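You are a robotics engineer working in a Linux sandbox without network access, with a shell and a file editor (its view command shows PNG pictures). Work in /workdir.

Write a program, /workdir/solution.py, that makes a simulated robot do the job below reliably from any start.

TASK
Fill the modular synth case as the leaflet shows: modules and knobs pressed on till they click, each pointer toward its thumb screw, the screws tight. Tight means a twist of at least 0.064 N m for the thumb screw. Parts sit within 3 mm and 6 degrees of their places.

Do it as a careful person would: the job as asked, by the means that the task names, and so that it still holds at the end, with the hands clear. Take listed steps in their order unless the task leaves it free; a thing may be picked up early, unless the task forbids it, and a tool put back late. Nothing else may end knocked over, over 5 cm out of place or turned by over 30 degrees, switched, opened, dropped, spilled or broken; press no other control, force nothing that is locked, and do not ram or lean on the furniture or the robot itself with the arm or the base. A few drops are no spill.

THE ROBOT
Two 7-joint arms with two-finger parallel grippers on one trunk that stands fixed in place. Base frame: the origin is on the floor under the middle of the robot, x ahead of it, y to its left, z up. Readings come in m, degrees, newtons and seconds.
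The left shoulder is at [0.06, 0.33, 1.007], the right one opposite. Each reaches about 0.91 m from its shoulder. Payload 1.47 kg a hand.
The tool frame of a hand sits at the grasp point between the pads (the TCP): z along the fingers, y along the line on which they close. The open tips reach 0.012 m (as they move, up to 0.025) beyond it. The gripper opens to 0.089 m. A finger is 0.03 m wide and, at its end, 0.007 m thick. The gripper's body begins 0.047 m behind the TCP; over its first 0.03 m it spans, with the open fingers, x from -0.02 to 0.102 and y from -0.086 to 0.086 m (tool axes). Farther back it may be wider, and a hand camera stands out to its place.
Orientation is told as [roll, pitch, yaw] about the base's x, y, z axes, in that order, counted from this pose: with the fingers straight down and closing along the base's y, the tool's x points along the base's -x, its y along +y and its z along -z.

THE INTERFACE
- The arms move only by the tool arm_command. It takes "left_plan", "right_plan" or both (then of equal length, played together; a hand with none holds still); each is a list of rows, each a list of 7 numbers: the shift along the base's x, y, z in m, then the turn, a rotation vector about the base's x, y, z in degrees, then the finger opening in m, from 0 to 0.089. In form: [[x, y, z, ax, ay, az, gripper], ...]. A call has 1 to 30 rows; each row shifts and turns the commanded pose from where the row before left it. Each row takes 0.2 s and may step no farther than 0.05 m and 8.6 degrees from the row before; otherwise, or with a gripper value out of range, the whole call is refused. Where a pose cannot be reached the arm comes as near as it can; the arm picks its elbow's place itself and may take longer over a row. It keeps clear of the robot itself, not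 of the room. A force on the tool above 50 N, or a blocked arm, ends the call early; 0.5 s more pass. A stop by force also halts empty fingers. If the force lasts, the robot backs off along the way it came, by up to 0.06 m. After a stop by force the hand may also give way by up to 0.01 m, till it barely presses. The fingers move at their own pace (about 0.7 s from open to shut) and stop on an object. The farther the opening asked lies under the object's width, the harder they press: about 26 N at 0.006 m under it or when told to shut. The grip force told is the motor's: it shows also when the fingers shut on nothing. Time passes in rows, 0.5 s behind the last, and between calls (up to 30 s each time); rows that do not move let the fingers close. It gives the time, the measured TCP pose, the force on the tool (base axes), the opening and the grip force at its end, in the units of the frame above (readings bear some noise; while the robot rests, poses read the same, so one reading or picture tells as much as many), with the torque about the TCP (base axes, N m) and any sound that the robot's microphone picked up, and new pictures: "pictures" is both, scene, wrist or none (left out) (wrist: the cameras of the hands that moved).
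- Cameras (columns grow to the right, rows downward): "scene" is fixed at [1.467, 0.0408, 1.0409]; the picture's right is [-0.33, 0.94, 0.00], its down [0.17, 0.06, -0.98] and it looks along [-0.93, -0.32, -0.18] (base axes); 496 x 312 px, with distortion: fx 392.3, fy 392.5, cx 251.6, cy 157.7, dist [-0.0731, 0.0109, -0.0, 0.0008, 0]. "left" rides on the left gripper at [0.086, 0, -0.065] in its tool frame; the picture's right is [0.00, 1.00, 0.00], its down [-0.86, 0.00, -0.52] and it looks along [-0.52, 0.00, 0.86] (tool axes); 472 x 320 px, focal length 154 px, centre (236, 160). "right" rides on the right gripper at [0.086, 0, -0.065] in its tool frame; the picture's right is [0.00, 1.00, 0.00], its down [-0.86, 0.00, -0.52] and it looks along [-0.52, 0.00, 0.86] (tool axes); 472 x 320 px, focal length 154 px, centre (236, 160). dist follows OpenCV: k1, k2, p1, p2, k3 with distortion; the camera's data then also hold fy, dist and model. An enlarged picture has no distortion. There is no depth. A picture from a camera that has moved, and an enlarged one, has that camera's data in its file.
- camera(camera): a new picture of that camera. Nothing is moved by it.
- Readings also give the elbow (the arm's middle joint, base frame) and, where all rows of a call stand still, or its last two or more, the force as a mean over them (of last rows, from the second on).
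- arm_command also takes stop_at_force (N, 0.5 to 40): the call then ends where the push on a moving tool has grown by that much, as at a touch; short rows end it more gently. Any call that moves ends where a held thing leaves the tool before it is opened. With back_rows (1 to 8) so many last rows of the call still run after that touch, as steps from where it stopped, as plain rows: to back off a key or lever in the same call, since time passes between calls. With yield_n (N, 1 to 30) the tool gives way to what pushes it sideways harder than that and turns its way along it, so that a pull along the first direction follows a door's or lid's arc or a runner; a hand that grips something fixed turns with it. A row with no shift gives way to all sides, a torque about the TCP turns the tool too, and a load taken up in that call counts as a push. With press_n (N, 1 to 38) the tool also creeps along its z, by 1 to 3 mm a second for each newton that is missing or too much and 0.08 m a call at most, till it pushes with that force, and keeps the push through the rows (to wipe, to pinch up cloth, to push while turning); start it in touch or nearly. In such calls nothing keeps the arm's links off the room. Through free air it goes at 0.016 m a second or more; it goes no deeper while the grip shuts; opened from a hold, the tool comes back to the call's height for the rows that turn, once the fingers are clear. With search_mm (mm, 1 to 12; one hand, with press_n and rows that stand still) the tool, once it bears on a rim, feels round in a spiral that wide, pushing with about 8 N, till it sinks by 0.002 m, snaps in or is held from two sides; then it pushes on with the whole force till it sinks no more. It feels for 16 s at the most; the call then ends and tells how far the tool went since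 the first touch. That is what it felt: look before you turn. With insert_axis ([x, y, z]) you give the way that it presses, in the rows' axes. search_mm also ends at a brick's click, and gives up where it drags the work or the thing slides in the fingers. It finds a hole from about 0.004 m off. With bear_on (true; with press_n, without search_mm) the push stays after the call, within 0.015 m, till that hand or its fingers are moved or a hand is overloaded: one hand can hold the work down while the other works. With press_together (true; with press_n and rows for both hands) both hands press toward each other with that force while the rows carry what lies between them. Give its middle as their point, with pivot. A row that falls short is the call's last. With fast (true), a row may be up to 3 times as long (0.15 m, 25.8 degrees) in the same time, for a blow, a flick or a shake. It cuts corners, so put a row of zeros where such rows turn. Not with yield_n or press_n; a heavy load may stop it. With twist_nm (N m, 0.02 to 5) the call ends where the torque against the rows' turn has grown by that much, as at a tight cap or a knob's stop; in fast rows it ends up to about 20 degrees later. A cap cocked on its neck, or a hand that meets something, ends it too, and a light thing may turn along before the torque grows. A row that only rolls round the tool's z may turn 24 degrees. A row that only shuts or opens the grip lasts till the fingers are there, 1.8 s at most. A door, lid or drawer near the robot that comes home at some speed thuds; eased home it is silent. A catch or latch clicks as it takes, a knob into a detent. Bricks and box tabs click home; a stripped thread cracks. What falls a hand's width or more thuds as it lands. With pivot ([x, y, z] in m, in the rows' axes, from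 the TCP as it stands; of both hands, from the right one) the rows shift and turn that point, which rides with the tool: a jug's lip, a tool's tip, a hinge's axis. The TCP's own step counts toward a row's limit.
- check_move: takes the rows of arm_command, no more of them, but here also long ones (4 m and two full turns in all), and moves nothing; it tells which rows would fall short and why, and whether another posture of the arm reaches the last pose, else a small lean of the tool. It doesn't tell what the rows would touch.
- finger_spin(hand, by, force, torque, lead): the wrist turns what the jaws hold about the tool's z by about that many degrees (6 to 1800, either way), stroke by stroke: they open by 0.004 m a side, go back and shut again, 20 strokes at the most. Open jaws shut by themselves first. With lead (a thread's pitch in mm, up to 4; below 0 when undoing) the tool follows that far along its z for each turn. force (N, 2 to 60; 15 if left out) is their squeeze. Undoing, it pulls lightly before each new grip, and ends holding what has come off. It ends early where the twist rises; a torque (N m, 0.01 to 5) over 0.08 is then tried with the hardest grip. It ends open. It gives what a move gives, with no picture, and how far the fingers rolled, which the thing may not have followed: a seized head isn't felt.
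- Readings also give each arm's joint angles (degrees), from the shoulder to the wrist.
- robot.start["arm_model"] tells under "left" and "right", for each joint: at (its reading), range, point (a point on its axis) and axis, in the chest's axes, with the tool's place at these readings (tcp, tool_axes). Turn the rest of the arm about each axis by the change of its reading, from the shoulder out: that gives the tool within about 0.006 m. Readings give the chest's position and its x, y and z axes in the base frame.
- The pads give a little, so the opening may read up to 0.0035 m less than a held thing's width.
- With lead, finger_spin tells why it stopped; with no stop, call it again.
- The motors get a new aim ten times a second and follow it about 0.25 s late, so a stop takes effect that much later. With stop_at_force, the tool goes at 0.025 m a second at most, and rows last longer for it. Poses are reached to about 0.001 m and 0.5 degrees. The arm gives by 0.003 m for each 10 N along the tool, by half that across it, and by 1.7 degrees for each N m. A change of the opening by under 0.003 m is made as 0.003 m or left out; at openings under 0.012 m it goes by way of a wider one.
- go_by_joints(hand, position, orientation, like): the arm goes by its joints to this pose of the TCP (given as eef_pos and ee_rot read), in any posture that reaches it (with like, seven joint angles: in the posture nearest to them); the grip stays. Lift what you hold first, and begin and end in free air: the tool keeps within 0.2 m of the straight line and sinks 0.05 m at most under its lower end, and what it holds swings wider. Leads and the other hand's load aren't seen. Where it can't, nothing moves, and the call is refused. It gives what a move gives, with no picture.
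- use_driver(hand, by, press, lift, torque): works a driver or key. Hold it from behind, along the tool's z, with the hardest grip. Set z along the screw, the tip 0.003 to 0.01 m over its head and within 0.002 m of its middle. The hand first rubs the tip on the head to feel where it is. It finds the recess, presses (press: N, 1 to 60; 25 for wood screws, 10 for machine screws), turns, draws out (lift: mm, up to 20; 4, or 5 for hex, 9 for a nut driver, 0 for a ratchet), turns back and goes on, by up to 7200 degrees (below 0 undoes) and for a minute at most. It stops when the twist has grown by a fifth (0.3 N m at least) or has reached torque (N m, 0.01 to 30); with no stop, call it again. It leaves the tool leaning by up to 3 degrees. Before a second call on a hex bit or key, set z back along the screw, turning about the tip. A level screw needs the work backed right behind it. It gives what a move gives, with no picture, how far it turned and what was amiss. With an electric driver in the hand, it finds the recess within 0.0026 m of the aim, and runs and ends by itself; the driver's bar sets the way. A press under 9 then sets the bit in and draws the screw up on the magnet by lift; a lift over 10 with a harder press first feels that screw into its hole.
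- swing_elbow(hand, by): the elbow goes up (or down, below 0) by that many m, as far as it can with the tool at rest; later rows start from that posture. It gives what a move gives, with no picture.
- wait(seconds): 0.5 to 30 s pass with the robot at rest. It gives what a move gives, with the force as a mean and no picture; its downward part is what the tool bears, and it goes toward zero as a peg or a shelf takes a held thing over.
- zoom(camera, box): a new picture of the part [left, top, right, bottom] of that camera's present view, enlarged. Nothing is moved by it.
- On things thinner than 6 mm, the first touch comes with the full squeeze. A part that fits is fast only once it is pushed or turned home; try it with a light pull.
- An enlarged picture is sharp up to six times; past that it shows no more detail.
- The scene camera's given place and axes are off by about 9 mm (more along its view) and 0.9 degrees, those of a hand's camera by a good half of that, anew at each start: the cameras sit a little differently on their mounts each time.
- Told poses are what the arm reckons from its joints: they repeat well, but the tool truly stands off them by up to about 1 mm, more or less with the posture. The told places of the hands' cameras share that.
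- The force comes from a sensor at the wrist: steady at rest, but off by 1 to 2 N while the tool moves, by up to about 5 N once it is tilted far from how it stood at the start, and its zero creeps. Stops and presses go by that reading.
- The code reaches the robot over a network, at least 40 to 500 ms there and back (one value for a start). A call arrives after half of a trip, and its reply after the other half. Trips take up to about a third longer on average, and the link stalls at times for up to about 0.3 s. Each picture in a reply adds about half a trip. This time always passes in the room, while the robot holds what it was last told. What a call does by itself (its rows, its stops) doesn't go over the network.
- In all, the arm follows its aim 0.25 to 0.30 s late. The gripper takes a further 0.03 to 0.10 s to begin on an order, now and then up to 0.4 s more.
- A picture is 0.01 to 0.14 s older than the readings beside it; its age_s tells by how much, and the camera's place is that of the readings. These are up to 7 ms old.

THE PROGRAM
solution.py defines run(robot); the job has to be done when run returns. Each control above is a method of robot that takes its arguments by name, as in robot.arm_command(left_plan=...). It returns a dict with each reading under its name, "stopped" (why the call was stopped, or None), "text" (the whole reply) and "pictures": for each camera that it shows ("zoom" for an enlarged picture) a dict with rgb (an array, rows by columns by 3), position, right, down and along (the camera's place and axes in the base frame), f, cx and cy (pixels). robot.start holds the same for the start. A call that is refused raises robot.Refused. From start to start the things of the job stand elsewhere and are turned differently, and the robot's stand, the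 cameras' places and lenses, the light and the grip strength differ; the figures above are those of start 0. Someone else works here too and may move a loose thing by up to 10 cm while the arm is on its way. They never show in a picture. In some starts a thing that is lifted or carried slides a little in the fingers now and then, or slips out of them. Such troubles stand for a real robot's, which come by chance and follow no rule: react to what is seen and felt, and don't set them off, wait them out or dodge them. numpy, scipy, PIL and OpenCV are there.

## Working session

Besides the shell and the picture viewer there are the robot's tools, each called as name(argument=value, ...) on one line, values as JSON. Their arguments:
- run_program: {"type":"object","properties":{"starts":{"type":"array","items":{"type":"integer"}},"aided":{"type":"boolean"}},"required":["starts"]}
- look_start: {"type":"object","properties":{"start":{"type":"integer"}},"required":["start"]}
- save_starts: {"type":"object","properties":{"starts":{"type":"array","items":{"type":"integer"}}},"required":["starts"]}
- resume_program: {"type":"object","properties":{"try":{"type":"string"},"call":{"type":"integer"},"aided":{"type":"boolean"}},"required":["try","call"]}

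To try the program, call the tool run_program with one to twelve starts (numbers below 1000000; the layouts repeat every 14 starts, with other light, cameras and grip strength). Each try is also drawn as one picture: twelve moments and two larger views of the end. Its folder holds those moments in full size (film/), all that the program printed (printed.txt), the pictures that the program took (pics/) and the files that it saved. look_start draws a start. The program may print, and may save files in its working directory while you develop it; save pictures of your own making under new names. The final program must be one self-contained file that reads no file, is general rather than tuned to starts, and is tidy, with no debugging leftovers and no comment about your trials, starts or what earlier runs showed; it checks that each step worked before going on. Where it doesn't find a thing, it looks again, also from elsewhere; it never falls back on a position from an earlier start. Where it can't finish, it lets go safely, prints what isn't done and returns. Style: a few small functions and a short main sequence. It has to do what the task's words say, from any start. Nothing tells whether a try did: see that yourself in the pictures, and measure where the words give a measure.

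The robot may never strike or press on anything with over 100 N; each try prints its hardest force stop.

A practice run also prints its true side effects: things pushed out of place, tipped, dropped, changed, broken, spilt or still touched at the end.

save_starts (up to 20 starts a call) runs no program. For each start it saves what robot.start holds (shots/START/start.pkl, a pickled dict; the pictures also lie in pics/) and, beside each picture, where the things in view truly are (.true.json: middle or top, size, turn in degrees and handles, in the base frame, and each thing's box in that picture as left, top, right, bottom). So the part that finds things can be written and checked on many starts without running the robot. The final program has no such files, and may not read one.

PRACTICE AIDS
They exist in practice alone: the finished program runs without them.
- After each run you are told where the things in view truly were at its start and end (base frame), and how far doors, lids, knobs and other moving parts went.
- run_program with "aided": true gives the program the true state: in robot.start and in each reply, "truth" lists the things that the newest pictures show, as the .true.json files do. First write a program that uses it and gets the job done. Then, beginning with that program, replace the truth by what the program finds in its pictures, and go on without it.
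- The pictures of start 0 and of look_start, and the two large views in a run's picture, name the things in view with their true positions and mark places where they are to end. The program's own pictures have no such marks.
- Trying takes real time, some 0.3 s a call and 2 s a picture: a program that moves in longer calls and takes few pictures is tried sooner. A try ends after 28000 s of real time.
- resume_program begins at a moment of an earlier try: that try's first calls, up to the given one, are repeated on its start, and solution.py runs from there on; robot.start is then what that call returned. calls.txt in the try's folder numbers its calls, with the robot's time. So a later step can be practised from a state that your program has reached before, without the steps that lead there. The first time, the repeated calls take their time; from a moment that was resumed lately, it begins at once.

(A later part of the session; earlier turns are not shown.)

```bash
cd /workdir && wc -l src/*.py && cat src/00_head.py src/10_shapes.py
```

```text
   65 src/00_head.py
  171 src/10_shapes.py
  106 src/20_vision.py
  113 src/25_chart.py
   61 src/30_arm.py
  171 src/35_hand.py
  170 src/40_plan.py
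  238 src/45_look.py
  251 src/50_skills.py
   87 src/60_main.py
 1433 total
"""Fills the modular synth case with the right arm. Lengths are in mm, angles in degrees."""
from contextlib import suppress
from functools import cache
from itertools import islice, product

import cv2
import numpy as np
from numpy.linalg import inv, norm
from scipy.ndimage import gaussian_filter1d, maximum_filter1d
from scipy.spatial import ConvexHull
from scipy.spatial.transform import Rotation


class Trouble(Exception):
    """A step did not work."""


# ---------------------------------------------------------------- poses

X, Y, Z = np.eye(3)
DOWN = np.diag([1., -1, -1, 1])


def pose(point=(0, 0, 0), axes=np.eye(3)):
    T = np.eye(4)
    T[:3, :3], T[:3, 3] = axes, point
    return T


def shift(x=0, y=0, z=0):
    return pose((x, y, z))


def twist(v):
    return pose(v[:3], Rotation.from_rotvec(v[3:], degrees=True).as_matrix())


def turn(axis, angle):
    return twist(np.r_[0, 0, 0, axis * angle])


def put(T, points):
    return np.asarray(points) @ T[:3, :3].T + T[:3, 3]


def gap(A, B):
    """The shift and the turn that lead from pose A to pose B, in the base's axes."""
    spin = Rotation.from_matrix(B[..., :3, :3] @ np.swapaxes(A[..., :3, :3], -1, -2))
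    return np.concatenate([B[..., :3, 3] - A[..., :3, 3], spin.as_rotvec(degrees=True)], -1)


def near(A, B, distance, angle):
    d = gap(A, B)
    return norm(d[:3]) < distance and norm(d[3:]) < angle


def heading(v):
    return np.degrees(np.arctan2(v[1], v[0]))


def lean(azimuth, tilt, roll=0):
    """Tool axes with the fingers tilted from straight down toward the azimuth."""
    return turn(Z, azimuth) @ turn(Y, -tilt) @ turn(Z, roll) @ DOWN


# ---------------------------------------------------------------- shapes

def block(x, y, z, bevel=0):
    """Corners of a box; a single number is a half size about zero."""
    spans = np.array([(-s, s) if np.isscalar(s) else s for s in (x, y, z)], float)
    corners = np.array(list(product(*spans)))
    inward = np.sign(spans.mean(1) - corners) * bevel
    return np.vstack([corners + inward * (1 - axis) for axis in np.eye(3)])


def circle(x, y, z, radius, n=24):
    a = np.arange(n) * 2 * np.pi / n
    return np.c_[x + radius * np.cos(a), y + radius * np.sin(a), np.full(n, z)]


def lathe(*profile, y=0):
    return np.vstack([circle(0, y, z, radius, 24 if radius > 4 else 12) for radius, z in profile])


def line(a, b, step=3, faces=(Z, -Z)):
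    """Edge samples: place, direction and the normals of the two faces that meet there."""
    a, b = np.array(a, float), np.array(b, float)
    n = max(1, round(norm(b - a) / step))
    places = a + (np.arange(n)[:, None] + .5) / n * (b - a)
    return np.stack([places, *(np.tile(v, (n, 1)) for v in ((b - a) / norm(b - a), *faces))], 1)


def loop(points, step=3):
    return np.vstack([line(a, b, step) for a, b in zip(points, np.roll(points, 1, 0))])


class Shape:
    """Convex solids (colour, corners), with the edges of the sharp ones and with the marks that are printed on them."""

    def __init__(self, sharp, blunt=(), marks=(), step=3, most=99):
        self.colours, hulls = zip(*((colour, ConvexHull(corners)) for colour, corners in (*sharp, *blunt)))
        self.planes = [np.unique(h.equations.round(6), axis=0) for h in hulls]
        self.frames = np.array([pose((h.max_bound + h.min_bound) / 2) for h in hulls])
        self.halves = np.array([(h.max_bound - h.min_bound) / 2 for h in hulls])
        self.corners = np.vstack([h.points[h.vertices] for h in hulls])
        self.middle = (self.corners.max(0) + self.corners.min(0)) / 2
        self.radius = norm(self.corners - self.middle, axis=1).max()
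        edges = [np.zeros((0, 4, 3)), *marks]
        for hull in hulls[:len(sharp)]:
            normals = hull.equations[:, :3]
            for (i, k), j in np.ndenumerate(hull.neighbors):
                if i < j and normals[i] @ normals[j] < .9999:
                    a, b = hull.points[np.delete(hull.simplices[i], k)]
                    edges.append(line(a, b, max(step, norm(b - a) / most), normals[[i, j]]))
        self.edges = np.vstack(edges)

    def crossings(self, starts, ends):
        """Where the lines from the starts (0) to the ends (1) enter and leave each solid."""
        spans = []
        for planes in self.planes:
            outside = starts @ planes[:, :3].T + planes[:, 3] + .15
            rate = (ends - starts) @ planes[:, :3].T + 1e-9
            spans.append([np.where(rate < 0, -outside / rate, -np.inf).max(1), np.where(rate > 0, -outside / rate, np.inf).min(1)])
        return np.swapaxes(spans, 0, 1)


def case_shape():
    marks = [loop(circle(x, SCREW_Y, 38, 1.65, 12)) for x in BAYS.values()]
    for s in (1, -1):
        marks += [line((-72, s * y, 38), (72, s * y, 38), 4) for y in (48.6, 66.7)]
        marks += [loop(circle(s * x, -51.3, 40.2, 4.65, 12)) for x in (85, 98.2)]
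        marks += [line((s * 76.4, y - 7, 40), (s * 76.4, y + 7, 40)) for y in (57, -57)]
    cheeks = [('brown', block(x, 69, (0, 44), 1)) for x in ((-119, -107), (107, 119))]
    walls = [('grey', block(107, y, (0, 37.2))) for y in ((-66.7, -48.5), (48.5, 66.7))]
    walls += [('black', block(x, 64.2, (0, 40))) for x in ((-107, -76.4), (76.4, 107))]
    walls += [(None, block((x - 2, x + 2), 48.5, (0, 34))) for x in DIVIDERS] + [(None, block(107, 60, (0, 8)))]
    return Shape(cheeks, walls, marks, 4)


def module_shape(colour, half, shaft):
    sharp = [('grey', block(half - 2.6, 45.5, (.15, 30))), (colour, block(half, 64.25, (30, 31.7))),
             ('black', block(13, (-26, -14), (31, 51.7), .9))]
    marks = [loop(circle(0, SCREW_Y, 31.7, 2.5, 12))]
    marks += [loop(circle(s * half * .44, -51.3, 31.8, 4.65, 12)) for s in (1, -1)]
    return Shape(sharp, [('grey', lathe((3, 32), (3, 46), y=SHAFT_Y))] * shaft, marks, 2, 16)


def knob_shape(colour):
    marks = [line((x, .8, 17.1), (x, 9.2, 17.1), .8) for x in (-.95, .95)] + [loop(circle(0, 0, 17, 9.2)), loop(circle(0, 0, 0, 3.2))]
    return Shape([(colour, lathe((9.8, 0), (9.8, 16), (9.2, 17)))], [('grey', block(1, (0, 9.2), (16, 17.2)))], marks, 2)


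def finger_shape(x, y, z, radius):
    """A flat piece of a finger, its end at z with rounded corners."""
    rim = np.vstack([circle(s * (x - radius), z - radius, 0, radius, 16) for s in (1, -1)])[:, :2]
    return np.array([(u, v, w) for (u, w), v in product([*rim, (x, z - 38), (-x, z - 38)], y)])


def finger_tip(opening):
    """How far the finger tips reach beyond the TCP."""
    return np.sqrt(55 ** 2 - (opening / 2 - 9) ** 2) - 29.7


@cache
def hand_shape(opening):
    y, z = opening / 2, finger_tip(opening)
    sharp, blunt = [], [block(26, 52, (-80, -46)), block(38, 52, (-150, -80)), block((-60, -30), 18, (-119, -80))]
    for side in ((1, 1, 1), (1, -1, 1)):
        sharp += [side * finger_shape(half, (y + a, y + b), z - back, r) for half, a, b, back, r in FINGER]
        blunt += [side * block(15, (y + 2, y + 20), (z - 66, z - 38)), side * block(8, (y + 15, y + 43), (z - 88, z - 46))]
    return Shape([('black', s) for s in sharp], [('black', s) for s in blunt], (), 1)


FINGER = [(14.6, 0, 1.5, 1, 3), (16, 1.5, 6.9, 0, 4), (8.5, 6.9, 12.9, 7.5, 7)]
WIDEST, GAPE, SPIN_REACH = 88, 9, 712
POSTURE_LIMITS = (-90, -40, -25, 30, -125, -35, -180), (90, 180, 25, 180, 125, 180, 180)
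MIDDLE_POSTURE = np.array([25, 10, 0, 100, 0, 70])
SCREW_Y, SHAFT_Y, DIVIDERS = 56, 18, (-15.24, 25.4)
BAYS = {'oscillator': -45.72, 'noise': 5.08, 'filter': 50.8}
KNOBS = {'blue knob': 'oscillator', 'red knob': 'filter'}
SCREWS = ('screw 1', 'screw 2', 'screw 3')
LOOSE = ('case', *BAYS, 'block', *KNOBS, *SCREWS)
SEATS = {**{name: ('case', shift(x, 0, 8)) for name, x in BAYS.items()},
         **{name: (module, shift(0, SCREW_Y, 31.7)) for name, module in zip(SCREWS, BAYS)},
         **{name: (module, shift(0, SHAFT_Y, 34.5)) for name, module in KNOBS.items()}}
SCREW = [('grey', lathe((7.3, 0), (7.9, .7), (7.9, 12.3), (7.3, 13))), ('steel', lathe((.9, -8), (1.9, -6.6), (1.9, 0)))]
SHAPES = {
    'leaflet': Shape([('grey', block(210, (0, 320), (-3, 0)))], [(None, block(208, (2, 318), (-150, -2)))], (), 8),
    'case': case_shape(),
    'oscillator': module_shape('blue', 30.3, True),
    'noise': module_shape('green', 20.15, False),
    'filter': module_shape('red', 25.2, True),
    'block': Shape([('brown', block(54, 18, (0, 16)))], (), [loop(circle(x, 0, 16, 2.6, 12)) for x in (-36, 0, 36)]),
    **{name: knob_shape(name.split()[0]) for name in KNOBS},
    **dict.fromkeys(SCREWS, Shape(SCREW, (), [loop(circle(0, 0, z, 7.25), .5) for z in (-.1, 13)], 1)),
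    'fence': Shape([], [(None, block((-2000, 0), (0, 320), (-150, 0)))]),
    'wall': Shape([], [(None, block(2000, (193, 700), 2000))]),
    'table': Shape([], [(None, block(2000, 2000, (-500, -3)))]),
}
WRIST = Shape([], [(None, block(*spans)) for spans in (((70, 110), 22, (-100, -60)), ((30, 95), 10, (-150, -90)),
                                                       (44, 44, (-230, -150)), (50, 50, (-295, -230)))])


def separation(frames, halves, things):
    """The least gap between the things (shape, pose) and each set of boxes (frames, half sizes); below zero they overlap."""
    if len(frames) > 200:
        return np.concatenate([separation(part, halves, things) for part in np.array_split(frames, 2)])
    others = inv(np.vstack([T @ shape.frames for shape, T in things]))
    sizes = np.vstack([shape.halves for shape, _ in things])
    middles = np.tensordot(frames[..., 3], others[:, :3], (-1, -1))
    gaps = norm(np.maximum(abs(middles) - sizes, 0), axis=-1) - norm(halves, axis=1)[:, None]
    i, j, k = np.nonzero(gaps < 20)
    R = others[k, :3, :3] @ frames[i, j, :3, :3]
    own = R.transpose(0, 2, 1)
    axes = np.concatenate([0 * own + np.eye(3), own, np.cross(np.eye(3)[:, None], own[:, None]).reshape(-1, 9, 3)], 1)
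    spans = abs(axes @ middles[i, j, k, :, None]) - abs(axes) @ sizes[k, :, None] - abs(axes @ R) @ halves[j, :, None]
    lengths = norm(axes, axis=2)
    gaps[i, j, k] = np.where(lengths > .05, spans[..., 0] / (lengths + 1e-9), -99).max(1)
    return gaps.min((1, 2))


def resting(shape, T):
    """The pose of a shape that is turned so and touches a level top under its middle."""
    return shift(*-put(T, shape.middle)[:2], -put(T, shape.corners)[:, 2].min()) @ T


def rests(name, teetering=False):
    """The ways in which a thing can rest on a level top, the usual one first; also those from which it tips into one of them."""
    if name == 'leaflet':
        return [turn(X, 56)]
    tilts = {**dict.fromkeys(SCREWS, [90, 180] + teetering * [115]), **dict.fromkeys(KNOBS, [0, 90, 180] + teetering * [25, 115]),
             **dict.fromkeys(BAYS, [0, 85, -85])}
    pitches = (name in BAYS) * ([-166 if name == 'noise' else -171] + teetering * [52, -52])
    return [resting(SHAPES[name], T) for T in (*(turn(Y, a) for a in tilts.get(name, [0])), *(turn(X, a) for a in pitches))]
```

```bash
cd /workdir && cat src/40_plan.py src/45_look.py
```

```text
# ---------------------------------------------------------------- choosing grasps

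def faces(name):
    """Where the pads may take a thing: how firmly, a frame with y across them, half sizes along its x and z, and the width."""
    handle, ends = shift(0, -20, 42), turn(X, 90) @ turn(Y, -90)
    if name in BAYS:
        half = SHAPES[name].halves[0, 0]
        return [(1, handle, 13, 10, 12), (1, handle @ turn(Z, 90), 6, 10, 26), (1, shift(0, 12, 16) @ turn(X, 90), 17, 20, 32),
                *((.5, shift(0, y, 12) @ turn(Z, 90), 13, 12, round(2 * half)) for y in (-28, 28)),
                *((.3, shift(x, 0, 16) @ turn(X, 90), 8, 14, 32) for x in (half - 8, 8 - half) if name != 'noise')]
    if name in KNOBS:
        return [(1, shift(z=8.5), 1, 8.5, 20), (.6, shift(z=8.5) @ ends, 5, 5, 17)]
    return [(1, shift(z=6.5), 1, 5.5, 16), (.3, shift(z=2.5) @ ends, 2, 2, 21)]


def face_grasps(name, face, half_x, half_z, width, step):
    """For each slant of the fingers, the grasps that cover most of a face and keep off the thing and what it rests on."""
    spots = np.array(list(product(np.linspace(-half_x, half_x, 9), [0], np.linspace(-half_z, half_z, 12), [1])))
    hand, tip, floors = hand_shape(width + GAPE), finger_tip(width), np.array([np.eye(4), *rests(name, True)])[:, 2]
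    offsets = np.array([shift(x, 0, z - tip) for x, z in product(range(-20, 21), range(-4, 19))])
    ends = np.c_[hand.corners, np.ones(len(hand.corners))][hand.corners[:, 2] > 10]
    for slant in range(-180, 1 if half_x == 1 else 180, step):
        tools = face @ turn(Y, slant) @ DOWN @ offsets
        x, _, z, _ = (inv(tools) @ face @ spots.T).transpose(1, 0, 2)
        cover = ((abs(x) < 13.5) & (z < tip - 2)).mean(1)
        cover *= separation(tools[:, None] @ hand.frames[:6], hand.halves[:6], [(SHAPES[name], np.eye(4))]) > 2.5
        worth = cover - .002 * np.hypot(x.mean(1), z.mean(1) - tip + 9)
        heights = (floors @ tools @ ends.T).min(2).T
        clear = np.vstack([heights > 2.4, heights > (0 if name in SCREWS else 2.4)])
        sides = [True, x.mean(1) > 10, x.mean(1) < -10][:3 if name not in BAYS and slant % 90 == 0 else 1]
        for k in {np.argmax(worth * a * b * side) for a in clear for b in clear for side in sides}:
            if cover[k] > .3:
                yield tools[k], cover[k] / (1 + (x[k].mean() / 14) ** 2)


@cache
def grasps(name):
    """The tool's poses in the frame of a thing, with the width and the firmness of each; a round face is taken from all sides."""
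    found = [(turn(Z, spin) @ tool @ turn(Z, flip), width, firmness * cover)
             for firmness, face, half_x, half_z, width in faces(name)
             for tool, cover in face_grasps(name, face, half_x, half_z, width, 5 if name in BAYS and firmness == 1 else 10)
             for spin in range(0, 360 if half_x == 1 else 1, 15 if name in KNOBS else 30) for flip in (0, 180)]
    return [np.array(column) for column in zip(*found)]


def strain(arm, name, places, things, usable=True):
    """How awkward each grasp is with the thing at each of the places; infinite where it cannot be used."""
    tools, widths, firmness = grasps(name)
    tools = np.array(places)[:, None] @ tools
    tilt = np.degrees(np.arccos(-tools[..., 2, 2].clip(-1, 1)))
    usable = usable & (tilt < (62 if name in KNOBS else 86)) & (abs(tools[..., 2, 1]) < (.7 if name in BAYS else .2))
    cost = np.full(tilt.shape, np.inf)
    for width in set(widths):
        tried = usable & (widths == width)
        distinct, index = np.unique(tools[tried].round(4), axis=0, return_inverse=True)
        room, q = (v[index] for v in arm.rate(distinct, width + GAPE, things))
        cramp = (abs(q[:, [2, 4, 6]] / (100, 100, 150)) ** 2).sum(1) + (40 / q[:, 3]) ** 4 + np.exp(-abs(q[:, 5]) / 12)
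        cost[tried] = np.where(room > 1.2, 3 / room.clip(1, 12) + cramp, np.inf)
    return cost + (tilt / 45) ** 2 + 1 / firmness + arm.failures * np.random.default_rng(arm.failures).random(cost.shape)


def astray(arm, points):
    """How far the points lie outside the area that the things took up at first, where the table may end."""
    return (points[:, :2] @ arm.bench[:, :2].T + arm.bench[:, 2]).max(1)


def free_spot(arm, name, shunned=()):
    """The roomiest place on the table that is handy to the arm."""
    grid = level_grid(arm.grid.mean((0, 1)), (330, 440), 15).reshape(-1, 3)
    grid = grid[astray(arm, grid) < -.6 * SHAPES[name].radius]
    frames = np.array([[shift(*point + 8 * Z)] for point in grid])
    room = separation(frames, np.ones((1, 3)), [*arm.things(name, 'table'), *shunned])
    distance = norm((grid - arm.linkage.shoulder)[:, :2], axis=1)
    return shift(*grid[np.argmax(np.minimum(room - SHAPES[name].radius, 60) - .3 * abs(distance - 540))])


def stages(arm, name, shunned=()):
    """Where a thing may be put down to take it anew, in its usual way first: (what it rests on, its pose on that)."""
    spot = inv(arm.places['table']) @ free_spot(arm, name, shunned)
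    ways = rests(name) if name in BAYS and arm.places[name][2, 2] > -.5 else rests(name, True)
    return [('table', spot @ turn(Z, yaw) @ way) for way in ways for yaw in range(0, 360, 30)]


def plan(arm, name, goals, usable=True):
    """The grasp and the seat for the next carry toward a goal, which takes a usable grasp, and whether that seat is a goal."""
    def costs(seats, usable=True):
        return strain(arm, name, [arm.places[base] @ T for base, T in seats], arm.things(name), usable)

    taking = strain(arm, name, [arm.places[name]], arm.things(name))[0]
    seats, onward, staging = goals, costs(goals, usable & np.isfinite(taking)), None
    for _ in range(4 * np.isfinite(taking).any()):
        seat, grasp = np.unravel_index(np.argmin(taking + onward), onward.shape)
        if np.isfinite(taking[grasp] + onward[seat, grasp]):
            return grasp, seats[seat], seats is goals
        if staging is None:
            seats, onward = stages(arm, name), costs(goals, usable)
            staging = costs(seats)
            if np.isinf(onward).all():
                raise Trouble(f'the place for the {name} is out of reach')
        onward = staging + (staging + onward.min(0)).min(1, keepdims=True)


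def fingertip_pose(arm, name):
    """The pose of the shut hand with its lowest edge on the top of a thing, as near the middle as it reaches, and the posture for it."""
    body = put(arm.places[name] @ SHAPES[name].frames[0], block(*SHAPES[name].halves[0]))
    middle = body.mean(0) + 10 * (name in BAYS) * arm.places[name][:3, 1]
    corner = body[norm((body - arm.linkage.shoulder)[:, :2], axis=1).argmin()]
    slants = product(range(20, 65, 5), [0]) if name in BAYS else product(range(0, 45, 5), (0, 45, -45, 90))
    tools = np.array([lean(heading(middle - arm.linkage.shoulder), tilt, roll) for tilt, roll in slants])
    for spot in np.linspace(middle, corner, 4 if name in BAYS else 1):
        for tool in tools:
            tips = hand_shape(0).corners @ tool[:3, :3].T
            tool[:3, 3] = np.r_[spot[:2], body[:, 2].max()] - tips[tips[:, 2] < tips[:, 2].min() + .5].mean(0)
        room, q = arm.rate(tools, 0, arm.things(name))
        if room.max() > 2:
            best = np.argmax((room > 2) * np.minimum(q[:, 3], 45))
            return tools[best], q[best]
    raise Trouble(f'the {name} is out of reach')


def plan_tow(arm, name):
    """Where the finger tips take a thing, and the shift that draws it, or rolls it, to a roomier and handier place."""
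    shape, T, others = SHAPES[name], arm.places[name], arm.things(name, 'table')
    tool, q = fingertip_pose(arm, name)
    ways = np.array([shift(*way) for length in range(10, 160 if name in BAYS else 30, 5) for way in circle(0, 0, 0, length)])
    q, reached = arm.linkage.solve(ways @ shift(z=-3) @ tool, q)
    room = np.where(reached, arm.room(ways @ shift(z=-3) @ tool, q, 0, others), -99)
    room = np.minimum(room + 3, separation(ways[:, None] @ T @ shape.frames, shape.halves, others))
    squeeze = np.minimum.accumulate(room.reshape(-1, 24).clip(None, 4)).ravel()
    ways = ways[:, :3, 3]
    ends = ways + put(T, shape.middle)
    crowd = hidden((ends[:, None] + circle(0, 0, 0, 24)).reshape(-1, 3), 1e5 * Z, others).reshape(-1, 24).mean(1)
    skid = (name not in BAYS) * abs(ways @ T[:3, 2]) / norm(ways, axis=1)
    distance = norm((ends - arm.linkage.shoulder)[:, :2], axis=1)
    arm.dead_ends.append(put(T, shape.middle))
    novelty = norm(ends[:, None] - arm.dead_ends, axis=2).min(1)
    risk = astray(arm, ends).clip(0) * (distance < 700)
    return tool, ways[np.argmax(10 * squeeze - 100 * crowd - 60 * skid ** 2 - .2 * abs(distance - 540) + .2 * novelty - risk)]


def axial_grasps(name, most):
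    """Which grasps slant from the axis of a round thing by no more than that, and have it as near the pads' middle as may be."""
    things = inv(grasps(name)[0])
    slant = np.degrees(np.arccos(-things[:, 2, 2].clip(-1, 1)))
    return (slant < most) & (abs((things @ (0, 0, 8, 1))[:, 0]) < 1.5 + slant / 2)


def holes_handy(arm, cases, reach):
    """Whether the upright hand can turn all screws with the case at each of the poses."""
    holes = cases[:, None] @ np.array([shift(x, SCREW_Y, 40) for x in BAYS.values()])
    clear = separation(holes, np.ones((3, 3)), [(SHAPES['leaflet'], arm.places['leaflet'])]) > 45
    return clear & (norm(holes[..., :2, 3] - arm.linkage.shoulder[:2], axis=2).max(1) < reach)


def plan_slide(arm):
    """The poses along the easiest slide of the case that makes its holes handy, and the small things in its way."""
    lengths, rates = np.arange(0, 300, 8), np.array([0, .15, -.15, .3, -.3, .5, -.5])
    ways = np.array([[[shift(*put(turn(Z, a), d * X)) @ arm.places['case'] @ turn(Z, rate * d) for d in lengths]
                      for rate in rates] for a in range(0, 360, 10)])
    cases, size = ways.reshape(-1, 4, 4), ways.shape[:3]
    cost = np.where(holes_handy(arm, cases, SPIN_REACH - 14).reshape(size), lengths * (1 + 3 * abs(rates[:, None])), np.inf)
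    swept = {}
    for name in set(arm.places) - set(arm.bases) - {'case', 'table', 'wall', 'fence'}:
        gaps = separation(cases[:, None] @ shift(z=22), np.array([[119, 69, 22]]), [(SHAPES[name], arm.places[name])]).reshape(size)
        swept[name] = np.logical_or.accumulate(gaps < np.minimum(12, gaps[..., :1] - .5), 2)
        cost[swept[name]] += 150 if SHAPES[name].radius < 30 else np.inf
    a, rate, end = best = np.unravel_index(cost.argmin(), size)
    if np.isinf(cost[best]):
        raise Trouble('there is no room to draw the case nearer')
    return ways[a, rate, :end + 1], [name for name in swept if swept[name][best]]
# ---------------------------------------------------------------- looking

SURVEY = ((21, 480, 10, (-30, 12)), (3, 480, 10, (-30, 12)), (3, 660, 35, (15,)), (21, 660, 35, (15,)), (39, 660, 35, (15,)),
          (39, 480, 10, (-20, 12)))
TOPS = np.array([0, 16, 39.7])
ON_LEVEL, IN_PLACE = (3, 3, .5, .01, .01, 5), (1, 1, .2, .01, .01, 2)
SLIDES = ((0, 0), (3, 0), (6, 0), (0, 7), (0, -7), (4, 12), (4, -12))


def overhead(arm, azimuth, radius, tilt):
    """A pose of the tool above everything that stands on the table."""
    return shift(*arm.linkage.shoulder) @ turn(Z, azimuth) @ shift(radius, 0, 55) @ lean(0, tilt)


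def survey(arm):
    """Pictures of the whole workplace."""
    views = []
    for azimuth, radius, tilt, aims in SURVEY:
        arm.travel(overhead(arm, azimuth, radius, tilt))
        views += [arm.view((arm.tool @ arm.mount)[:3, 3] + put(turn(Z, azimuth), (aim, 0, -100)), 43) for aim in aims]
    return views


def finger_views(arm):
    """Pictures of the open and of the nearly shut fingers."""
    arm.travel(shift(*arm.linkage.shoulder) @ turn(Z, 45) @ shift(700, 0, -40) @ lean(20, 45))
    arm.grip(WIDEST)
    views = [arm.view(put(arm.tool, (0, y, 4)), 19) for y in (-44, 44)]
    arm.grip(20)
    arm.follow(rest=2)
    views.append(arm.view(put(arm.tool, (0, 0, 19)), 21))
    arm.grip(WIDEST)
    return views


def calibrate(arm, fingers, views, names=()):
    """Corrects the camera's place on the hand, by the fingers and by some things in the views; gives how much higher those are."""
    def scene(x):
        things = [(SHAPES[name], arm.places[name] @ twist(np.r_[u, v, x[6], 0, 0, yaw])) for name, (u, v, yaw) in zip(names, x[7:].reshape(-1, 3))]
        sights = [(view, *view.hand, []) for view in fingers] + [(view, *thing, [view.hand]) for view in views for thing in things]
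        return [(view, shape, view.camera @ inv(view.camera @ twist(x[:6])) @ T, others) for view, shape, T, others in sights]

    reaches = (4, 3, 2, 1.5, 1, .6, .4) if names else (12, 8, 8, 4, 4, 2, 2, 1, 1, .5, .5, .3)
    x, share = align(scene, [5, 5, 5, .4, .4, .4] + [3] * (1 + 3 * len(names)), reaches)
    if share < .35:
        raise Trouble('the camera could not be calibrated')
    arm.mount = arm.mount @ twist(x[:6])
    for view in (*fingers, *views):
        view.camera = view.camera @ twist(x[:6])
    return x[6]


def open_cells(arm, name, grid):
    """The cells on which the middle of a thing may rest: within reach, on a wide top, and clear of all but much smaller things."""
    others = [thing for thing in arm.things(name, *arm.riders(name)) if thing[0].radius > .6 * SHAPES[name].radius]
    borne = hidden(grid.reshape(-1, 3) - 4 * Z, 1e5 * Z, [thing for thing in others if thing[0].radius > 30])
    covered = hidden(grid.reshape(-1, 3) + 3 * Z, 1e5 * Z, others).reshape(grid.shape[:2])
    margin = 1 + 2 * int(6 / norm(grid[0, 1] - grid[0, 0]))
    covered = cv2.dilate(covered.astype(np.uint8), np.ones((margin, margin))) > 0
    return borne.reshape(covered.shape) & ~covered & (norm((grid - arm.linkage.shoulder)[..., :2], axis=2) < 930)


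def pointed(view, T):
    """The pose of a knob, turned about its axis till its pointer lies on the spoke of its top that stands out most."""
    spokes = np.stack([circle(0, 0, 17, radius, 120) for radius in range(3, 9)], 1)
    colours = view.sample(view.pixels(put(T, spokes))).mean(1)
    narrow, wide = (gaussian_filter1d(colours, width, axis=0, mode='wrap') for width in (2, 8))
    return T @ turn(Z, 3 * norm(narrow - wide, axis=1).argmax() - 90)


def best_fit(arm, name, starts, views, spread=ON_LEVEL, axes=np.eye(4)):
    """The pose that fits best, of those reached from the starts, and the share of its edges that agree."""
    riders, fits = arm.riders(name), []
    parts = [(SHAPES[name], np.eye(4)), *((SHAPES[rider], SEATS[rider][1]) for rider in riders if rider in BAYS)]
    reaches = (2, 1.5, 1, .6) if SHAPES[name].radius < 30 else (4, 3, 2, 1.5, 1, 1)[2 * (name in arm.bases):]
    around = arm.things(name, *riders, 'table', 'wall', 'fence') + [(SHAPES[n], arm.tool @ inv(arm.grasp)) for n in {arm.held} - {None, name}]
    for T in starts:
        others = around + [(SHAPES[n], T @ inv(arm.places[name]) @ arm.places[n]) for n in riders if n not in BAYS]
        fits.append(fit(parts, T, views, others, spread, reaches, axes))
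        if name in KNOBS and name != arm.held and T[2, 2] > .6:
            fits.append(fit(parts, pointed(views[0], fits[-1][0]), views, others, spread, reaches, axes))
    fits.append((None, 0))
    return fits[np.argmax([share + .03 * (rank == 0) for rank, (_, share) in enumerate(fits)])]


def sightings(arm, name, chart, ways, most, apart=25, free=True):
    """The best scores and poses of a thing in a chart; the case, the block and a lying knob look alike from both ends."""
    found = list(islice(chart.candidates(SHAPES[name], ways, free & open_cells(arm, name, chart.grid), apart), most))
    if name in ('case', 'block'):
        found = [(score, T @ turn(Z, flip)) for score, T in found[:1] for flip in (0, 180)]
    if name == 'block' and name in arm.places:
        found = [(score, T) for score, T in found if T[:3, 0] @ arm.places[name][:3, 0] > 0]
    if name in KNOBS and name in arm.places:
        found = [(score, T @ shift(z=17) @ DOWN if T[:2, 2] @ arm.places[name][:2, 2] < -.2 else T) for score, T in found]
    return found


def ranked(arm, name, views, found):
    """The poses of the sightings, the likeliest first; a screw is too small for its edges to be told in a survey."""
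    worth = [score * (1 if name in SCREWS else best_fit(arm, name, [T], views)[1] ** 2) for score, T in found]
    return [found[k][1] for k in np.argsort(worth)[::-1]]


def take_stock(arm, views, names):
    """Finds things that rest on the table, roughly."""
    chart = Chart(views, arm.grid, arm.white)
    for name in names:
        found = sightings(arm, name, chart, rests(name)[:3 if name in BAYS else 1], 1 if name == 'leaflet' else 10)
        if not found:
            raise Trouble(f'the {name} was not found')
        T = ranked(arm, name, views, found)[0]
        arm.places[name] = best_fit(arm, name, [T], views)[0] if name == 'case' else T


def find_table(arm, views):
    """Finds the table's height, at which the views of the case agree best."""
    def sharpness(z):
        grid = level_grid(np.r_[arm.places['case'][:2, 3], z], (150, 150), 2.5)
        return Chart(views, grid, arm.white).match(SHAPES['case'], np.eye(4))[0].max()

    arm.grid[..., 2] = arm.places['table'][2, 3] = rough = rough_height(views, arm.grid)
    take_stock(arm, views, ['case'])
    arm.grid[..., 2] = arm.places['table'][2, 3] = max(rough + np.arange(-28, 29, 4), key=sharpness)


def close_view(arm, name, side=0):
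    """Goes to where the camera looks down on a thing, from some side, and takes a picture of it, if it can get there."""
    shape = SHAPES[name]
    middle = put(arm.places[name], shape.middle)
    azimuth, back = heading(middle - arm.linkage.shoulder), shift(-40, 0, -110 - shape.radius / 3)
    tools = arm.raised([shift(*middle) @ lean(azimuth + a, tilt, side) @ back for tilt in (15, 0, 30, -15, 45, 60) for a in (0, -45)])
    q, good = arm.linkage.solve(tools)
    good &= arm.room(tools, q, arm.opening, arm.things()) > 15
    if good.any():
        roomy = arm.room(tools, q, arm.opening, arm.things(*LOOSE, 'table')) > 40
        arm.travel(tools[np.argmax(good * (1 + 2 * roomy + (q[:, 3] < 155)))])
        return arm.view(middle, shape.radius + 20)


def refit(arm, name, view):
    """Corrects the recorded place of a thing by a view, which has to show it, or the case that it sits in, there."""
    T, share = best_fit(arm, name, [arm.places[name]], [view], IN_PLACE)
    if share > .55:
        arm.note(name, T)
    elif arm.bases.get(name) == 'case':
        refit(arm, 'case', view)
    else:
        raise Trouble(f'the {name} is no longer where it was')


def recognise(arm, name, view):
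    """The pose near its recorded place at which a close view shows a thing best, and the share of its edges that agree."""
    shape, T = SHAPES[name], arm.places[name]
    if name in arm.bases:
        return best_fit(arm, name, [T], [view], IN_PLACE)
    tops = arm.grid[0, 0, 2] + TOPS
    middle = np.r_[put(T, shape.middle)[:2], tops[np.argmin(abs(tops - put(T, shape.corners)[:, 2].min()))]]
    chart = Chart([view], level_grid(middle, [shape.radius + 25] * 2, 1 if shape.radius < 30 else 2), arm.white)
    found = [s for way in rests(name) for s in sightings(arm, name, chart, [way], 4, shape.radius / 12, norm(chart.grid - middle, axis=2) < 30)]
    return best_fit(arm, name, [*(start for _, start in sorted(found, key=lambda s: -s[0])), T], [view])


def tumbled(arm, name, views):
    """The like for a thing that may lie on others or lean on them, by views from two sides."""
    shape, T = SHAPES[name], arm.places[name]
    size, starts = shape.radius / 7, [T]
    tilts = [turn(axis, 40) for axis in circle(0, 0, 0, 1, 8)] + [turn(Y, angle) for angle in (140, 180, 220)]
    ways = rests(name) + [resting(shape, tilt) for tilt in tilts]
    for top, view in product(arm.grid[0, 0, 2] + np.arange(0, 40, 13), views):
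        chart = Chart([view], level_grid(np.r_[put(T, shape.middle)[:2], top], [shape.radius + 25] * 2, 1 if size < 4 else 3), arm.white)
        found = [sighting for way in ways for sighting in islice(chart.candidates(shape, [way], True, size), 1)]
        starts += [start for _, start in sorted(found, key=lambda sighting: -sighting[0])[:7]]
    spread = (size, size, 10, 20, 20, 10)
    starts = np.array([fit([(shape, np.eye(4))], start, views, [], spread, size * np.array([1.5, 1, 1, .7, .5]))[0] for start in starts])
    bearers = [thing for thing in arm.things(name) if thing[0].radius > 30]
    touching = abs(separation(starts[:, None] @ shape.frames, shape.halves, bearers)) < 7
    return best_fit(arm, name, starts[touching], views, spread)


def inspections(arm, name):
    """The fits of a thing near its recorded place: by a close view from one side, from another, and by both."""
    views = []
    for view in filter(None, (close_view(arm, name, side) for side in (0, 60))):
        views.append(view)
        yield recognise(arm, name, view)
    if len(views) == 2 and name in (*BAYS, *KNOBS) and name not in arm.bases:
        yield tumbled(arm, name, views)


def confirm(arm, name, guesses, sure, fair=.6):
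    """Whether a thing is near one of the guessed poses; has a close look at each till it is sure."""
    best, found = arm.places[name], False
    for guess in guesses:
        arm.note(name, guess)
        for T, share in inspections(arm, name):
            if share > sure:
                arm.note(name, T)
                return True
            if share > fair:
                best, fair, found = T, share, True
    arm.note(name, best)
    return found


def guesses(arm, name):
    """Where a loose thing may be: at its recorded place, else at the likeliest spots on the table and on top of the other things."""
    yield arm.places[name]
    views, found = survey(arm), []
    for top in TOPS[:1 if name in ('case', 'block') else 3]:
        found += sightings(arm, name, Chart(views, arm.grid + top * Z, arm.white), rests(name), 8)
    yield from ranked(arm, name, views, found)[:5]


def locate(arm, name):
    """Measures the place of a thing, and searches for it where it is not."""
    if name in arm.bases:
        if confirm(arm, name, [arm.places[name]], .55):
            return
        locate(arm, arm.bases[name])
        if confirm(arm, name, [arm.places[name]], .55):
            return
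        del arm.bases[name]
    if not confirm(arm, name, guesses(arm, name), .7):
        raise Trouble(f'the {name} was not found')


def check_hold(arm):
    """Measures how the held thing sits in the fingers; it may have sagged or swung between the pads."""
    shape, T = SHAPES[arm.held], arm.tool @ inv(arm.grasp)
    view = arm.view(put(T, shape.middle), shape.radius + 8)
    pads = arm.tool @ shift(z=18)
    starts = [shift(z=-sag) @ pads @ turn(Y, swing) @ inv(pads) @ T for sag, swing in SLIDES]
    spread = (.2, .3, 3, 1, 2, 3) if arm.held in KNOBS else (3, .3, 3, 1.5, 8, 3)
    T, share = best_fit(arm, arm.held, starts, [view], spread, turn(Z, heading(pads[:3, 1]) - 90))
    if share < .5 or abs(arm.opening - arm.width) > 2.2:
        raise Trouble(f'the {arm.held} does not sit well in the fingers')
    arm.grasp = inv(T) @ arm.tool
```

```bash
cd /workdir && cat src/50_skills.py src/60_main.py
```

```text
# ---------------------------------------------------------------- handling

def lower(arm, goal, force=3):
    """Goes gently to a pose, and gives how far short of it a touch stopped the hand."""
    stopped = arm.follow(goal, pace=5, rest=2, stop_at_force=force)['stopped']
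    if stopped and arm.held and arm.opening < 5:
        raise Trouble(f'the {arm.held} slipped out')
    return norm(gap(arm.tool, goal)[:3]) if stopped else 0


def take(arm, name, grasp):
    """Takes hold of a thing, after a last look at it from just above."""
    tool, width, _ = (column[grasp] for column in grasps(name))
    across = (arm.places[name] @ tool)[:3, 1]
    above = shift(*35 * (Z - across[2] * across)) @ arm.places[name] @ tool
    arm.travel(above)
    arm.grip(width + GAPE)
    arm.settle(above)
    refit(arm, name, arm.view(put(arm.places[name], SHAPES[name].middle), SHAPES[name].radius + 10))
    feel = 2.5 * (name in SCREWS and name not in arm.bases)
    if lower(arm, shift(z=-feel) @ arm.places[name] @ tool) > 2.5 + feel:
        raise Trouble(f'the hand met something on its way to the {name}')
    arm.grip(0)
    if abs(arm.opening - width) > 2.2:
        raise Trouble(f'the fingers did not get the {name}')
    arm.held, arm.grasp, arm.width = name, tool, width


def let_go(arm):
    """Eases the arm, opens the fingers a little and rises."""
    arm.follow(rest=3, yield_n=2)
    arm.held = None
    arm.grip(min(arm.opening + GAPE, WIDEST))
    arm.follow(shift(z=25) @ arm.tool, pace=10)


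def release(arm, base):
    """Leaves the held thing where it is, resting on the base."""
    arm.note(arm.held, arm.tool @ inv(arm.grasp))
    if base != 'table':
        arm.bases[arm.held] = base
    let_go(arm)


def hover(arm, base, seat):
    """Brings the held thing over its seat, looks at both, and gives the tool's pose for having it in the seat."""
    above = shift(z=48 if arm.held in BAYS else 24)
    arm.travel(arm.places[base] @ seat @ arm.grasp, skim=True)
    check_hold(arm)
    arm.settle(above @ arm.places[base] @ seat @ arm.grasp)
    if base != 'table':
        refit(arm, base, arm.view(put(arm.places[base], SHAPES[base].middle), SHAPES[base].radius))
        check_hold(arm)
    goal = arm.places[base] @ seat @ arm.grasp
    arm.settle(above @ goal)
    return goal


def set_down(arm, goal):
    """Puts the held thing on the table."""
    if lower(arm, shift(z=-4) @ goal) > 12:
        raise Trouble(f'the {arm.held} did not get down on the table')
    release(arm, 'table')


def touch_top(arm, name, tool):
    """Sets the tips of the shut fingers on the top of a thing."""
    arm.travel(tool)
    arm.grip(0)
    arm.settle(shift(z=12) @ tool)
    if not lower(arm, shift(z=-20) @ tool):
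        raise Trouble(f'the fingers missed the {name}')


def tow(arm, name):
    """Draws a thing that no grasp reaches to a better place, with the finger tips on its top."""
    tool, way = plan_tow(arm, name)
    touch_top(arm, name, tool)
    start = shift(z=-3) @ arm.tool
    arm.follow(start, shift(*way) @ start, pace=4, stop_at_force=20)
    arm.note(name, shift(*gap(start, arm.tool)[:2] * (1 if name in BAYS else .6)) @ arm.places[name])
    let_go(arm)


def deliver(arm, name, goals, usable=True):
    """Takes a thing, setting it down and taking it anew as needed, till it hangs over a goal; gives the tool's pose there."""
    stuck = arm.failures in (3, 5) and name not in arm.bases
    for tow_first in [stuck] + 5 * [False]:
        locate(arm, name)
        carry = not tow_first and plan(arm, name, goals, usable)
        if not carry:
            tow(arm, name)
            continue
        grasp, (base, seat), last = carry
        take(arm, name, grasp)
        arm.origin = arm.bases.pop(name, 'table')
        arm.move(shift(z=15) @ arm.tool, pace=5)
        goal = hover(arm, base, seat)
        if last:
            return goal
        set_down(arm, goal)
    raise Trouble(f'the {name} was taken anew too often')


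def feel(arm, force):
    """Feels round with the held thing till it sinks into its hole."""
    arm.follow(rest=2, press_n=force, search_mm=3, insert_axis=[0, 0, -1])


def recover(arm):
    """After a trouble: puts what is still held back where it was taken, or notes where it fell, and gets clear."""
    arm.follow(rest=2)
    name = arm.held
    if name and name not in arm.bases and arm.opening > 5:
        arm.move(shift(z=15) @ arm.tool, pace=5)
        arm.travel(arm.places[name] @ arm.grasp)
        lower(arm, shift(z=-4) @ arm.places[name] @ arm.grasp)
        return release(arm, arm.origin)
    if name and name not in arm.bases:
        fall = np.array([shift(z=-depth) @ arm.tool @ inv(arm.grasp) for depth in range(200)])
        arm.note(name, fall[np.argmax(separation(fall[:, None] @ SHAPES[name].frames, SHAPES[name].halves, arm.things()) < 3)])
    let_go(arm)


# ---------------------------------------------------------------- the steps of the job

def press(arm, force):
    arm.follow(shift(z=-45) @ arm.tool, pace=4, stop_at_force=force)


def clicked(arm):
    return arm.sounds.rfind('snap') > arm.sounds.rfind('pop')


def plug_in(arm, name):
    """Presses a module into its bay till it clicks."""
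    base, seat = SEATS[name]
    goal = deliver(arm, name, [(base, seat)])
    arm.sounds = ''
    on_rim = lower(arm, goal) > 18
    for force in (25, 32, 38):
        if on_rim:
            feel(arm, force)
        if not clicked(arm):
            press(arm, force)
        on_rim = not clicked(arm)
    if 'snap' in arm.sounds:
        release(arm, base)
    if not clicked(arm):
        raise Trouble(f'the {name} did not click')


def push_on(arm, name):
    """Sets a knob on its shaft and presses on its top till it clicks; pressed by its sides it would slide in the fingers."""
    base, seat = SEATS[name]
    goal = deliver(arm, name, [(base, seat)], axial_grasps(name, 25))
    arm.sounds = ''
    if lower(arm, goal) > 4:
        feel(arm, 10)
    if gap(goal, arm.tool)[2] > 5:
        raise Trouble(f'the {name} did not get on its shaft')
    release(arm, base)
    touch_top(arm, name, fingertip_pose(arm, name)[0])
    for force in (18, 26, 34):
        if not clicked(arm):
            press(arm, force)
    let_go(arm)
    if not clicked(arm):
        raise Trouble(f'the {name} did not click')


def sits_well(arm, name):
    """Looks whether a part is in its seat and, unless it is a screw, turned the right way."""
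    base, seat = SEATS[name]
    locate(arm, 'case')
    arm.note(name, arm.places[base] @ seat)
    arm.bases[name] = base
    locate(arm, name)
    return near(arm.places[name], arm.places[base] @ seat, 4, 181 if name in SCREWS else 3.5)


def stand(arm, name):
    """Stands a screw in a free hole of the block, the farthest first, so that it can be taken from above."""
    locate(arm, 'block')
    taken = [put(inv(arm.places['block']) @ arm.places[other], (0, 0, 0))[0] for other in arm.riders('block')]
    holes = [shift(x, 0, 16) for x in (-36, 0, 36) if all(abs(x - other) > 18 for other in taken)]
    holes.sort(key=lambda hole: -norm((arm.places['block'] @ hole)[:3, 3] - arm.linkage.shoulder))
    hole = holes[arm.failures // 2 % len(holes)]
    goal = deliver(arm, name, [('block', hole @ shift(z=-3) @ turn(Z, a) @ turn(Y, 5) @ shift(z=4)) for a in range(0, 360, 15)])
    if lower(arm, goal) > 3 and lower(arm, goal) > 5:
        raise Trouble(f'the {name} did not get into the block')
    release(arm, 'block')
    arm.note(name, arm.places['block'] @ hole)


def bring_case(arm):
    """Draws the case by a module's handle till the upright hand reaches all screw holes."""
    for _ in range(6):
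        locate(arm, 'case')
        if holes_handy(arm, arm.places['case'][None], SPIN_REACH)[0]:
            return
        way, blockers = plan_slide(arm)
        for name in blockers:
            set_down(arm, deliver(arm, name, stages(arm, name, [(SHAPES['case'], T) for T in way[::-2]])[:12]))
        seat = inv(way[0]) @ arm.places['noise']
        cost = strain(arm, 'noise', way[:1] @ seat, arm.things('noise'))
        cost += strain(arm, 'noise', way[-1:] @ seat, arm.things('case', *arm.riders('case')))
        if np.isinf(cost.min()):
            raise Trouble('no grasp draws the case')
        take(arm, 'noise', cost.argmin())
        arm.move(*way[1:] @ inv(way[0]) @ arm.tool, pace=9, rest=3)
        arm.note('case', arm.tool @ inv(arm.grasp) @ inv(seat))
        arm.follow(rest=3, yield_n=2)
        press(arm, 25)
        let_go(arm)
    raise Trouble('the case did not come near enough')


def catches(arm):
    """Gives the held screw a first turn, and tries by a light pull whether the thread has taken it."""
    arm.follow(arm.tool @ inv(arm.grasp) @ turn(Z, -50) @ arm.grasp, rest=1)
    before = arm.tool
    arm.follow(shift(z=12) @ before, pace=1.5, stop_at_force=4)
    return gap(before, arm.tool)[2] < 1.5


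def fasten(arm, name):
    """Screws a thumb screw into its module till it is tight."""
    base, seat = SEATS[name]
    if arm.bases.get(name) != 'block':
        stand(arm, name)
        locate(arm, 'case')
    goal = deliver(arm, name, [(base, seat @ turn(Z, a)) for a in range(0, 360, 30)], axial_grasps(name, 1))
    for missed in range(3):
        if lower(arm, goal) > 7 or missed:
            feel(arm, 8)
        if catches(arm):
            break
        arm.settle(shift(z=14) @ goal)
    else:
        raise Trouble(f'the {name} did not find its thread')
    for _ in range(5):
        stopped = arm.do('finger_spin', hand='right', by=1800, lead=.7, torque=.1)['stopped']
        if 'rose to the torque' in str(stopped):
            arm.asked = arm.opening
            return release(arm, base)
        if arm.opening < 5:
            break
    raise Trouble(f'the {name} did not get tight')
# ---------------------------------------------------------------- the job

def park(arm):
    """Takes the left hand out of the way, and the right one up over the table."""
    step = (np.array([.35, .45, 1.1]) - arm.robot.start['left_eef_pos']) / 16
    arm.do('arm_command', left_plan=[[*step.tolist(), 0, 0, 0, WIDEST / 1000]] * 16)
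    arm.follow(pose(overhead(arm, 21, 480, 10)[:3, 3], arm.tool[:3, :3]))


def get_ready(arm):
    """Calibrates the camera, and finds the table and what stands on it."""
    shoulder = arm.linkage.shoulder
    arm.places = {'table': shift(z=shoulder[2] - 80)}
    fingers, views = finger_views(arm), survey(arm)
    calibrate(arm, fingers, views)
    arm.white, arm.grid = white_of(views), level_grid(shoulder + (620, 170, 0), (330, 440), 2.5)
    find_table(arm, views)
    for _ in range(2):
        arm.places = {'table': arm.places['table']}
        take_stock(arm, views, ['leaflet'])
        arm.places['wall'] = shift(*arm.places['leaflet'][:3, 3]) @ turn(Z, 90 * round(heading(arm.places['leaflet'][:, 0]) / 90))
        arm.places['fence'] = arm.places['wall'] @ rests('leaflet')[0]
        take_stock(arm, views, LOOSE)
        arm.grid[..., 2] = arm.places['table'][2, 3] = arm.places['case'][2, 3] + calibrate(arm, fingers, views, ('case', 'block'))
    for name in (*KNOBS, *SCREWS):
        with suppress(Trouble):
            locate(arm, name)
    arm.bench = ConvexHull(np.vstack([put(arm.places[name], SHAPES[name].corners) for name in LOOSE])[:, :2]).equations


def insist(arm, step, *arguments):
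    """Does a step, and does it anew after a trouble."""
    for arm.failures in range(7):
        try:
            if arm.failures:
                recover(arm)
            return step(arm, *arguments)
        except Trouble as trouble:
            last = trouble
    raise last


def mount(arm, name):
    """Puts a part in its seat, unless it is fast there already, and checks it."""
    if name not in arm.fast:
        locate(arm, 'case')
        (plug_in if name in BAYS else fasten if name in SCREWS else push_on)(arm, name)
        arm.fast.add(name)
    if not sits_well(arm, name):
        arm.fast.remove(name)
        raise Trouble(f'the {name} does not sit well')


def stand_screws(arm):
    """Stands the screws in the block; one that cannot be got at now is left till the others are out of its way."""
    for name in SCREWS:
        try:
            insist(arm, stand, name)
        except Trouble:
            insist(arm, recover)


def withdraw(arm):
    """Puts down what is still held and takes the hand up, clear of everything."""
    with suppress(Trouble):
        recover(arm)
    with suppress(Trouble):
        if arm.held:
            lower(arm, shift(z=-arm.cruise()) @ arm.tool)
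            let_go(arm)
        arm.travel(overhead(arm, 21, 480, 10))


def run(robot):
    arm = Arm(robot)
    try:
        park(arm)
        insist(arm, get_ready)
        for name in BAYS:
            insist(arm, mount, name)
        stand_screws(arm)
        insist(arm, bring_case)
        for name in (*sorted(SCREWS, key=lambda name: name not in arm.bases), *KNOBS):
            insist(arm, mount, name)
    except Trouble as trouble:
        print(f'Stopped, as {trouble}. Not done:', ', '.join(name for name in SEATS if name not in arm.fast))
    withdraw(arm)
```

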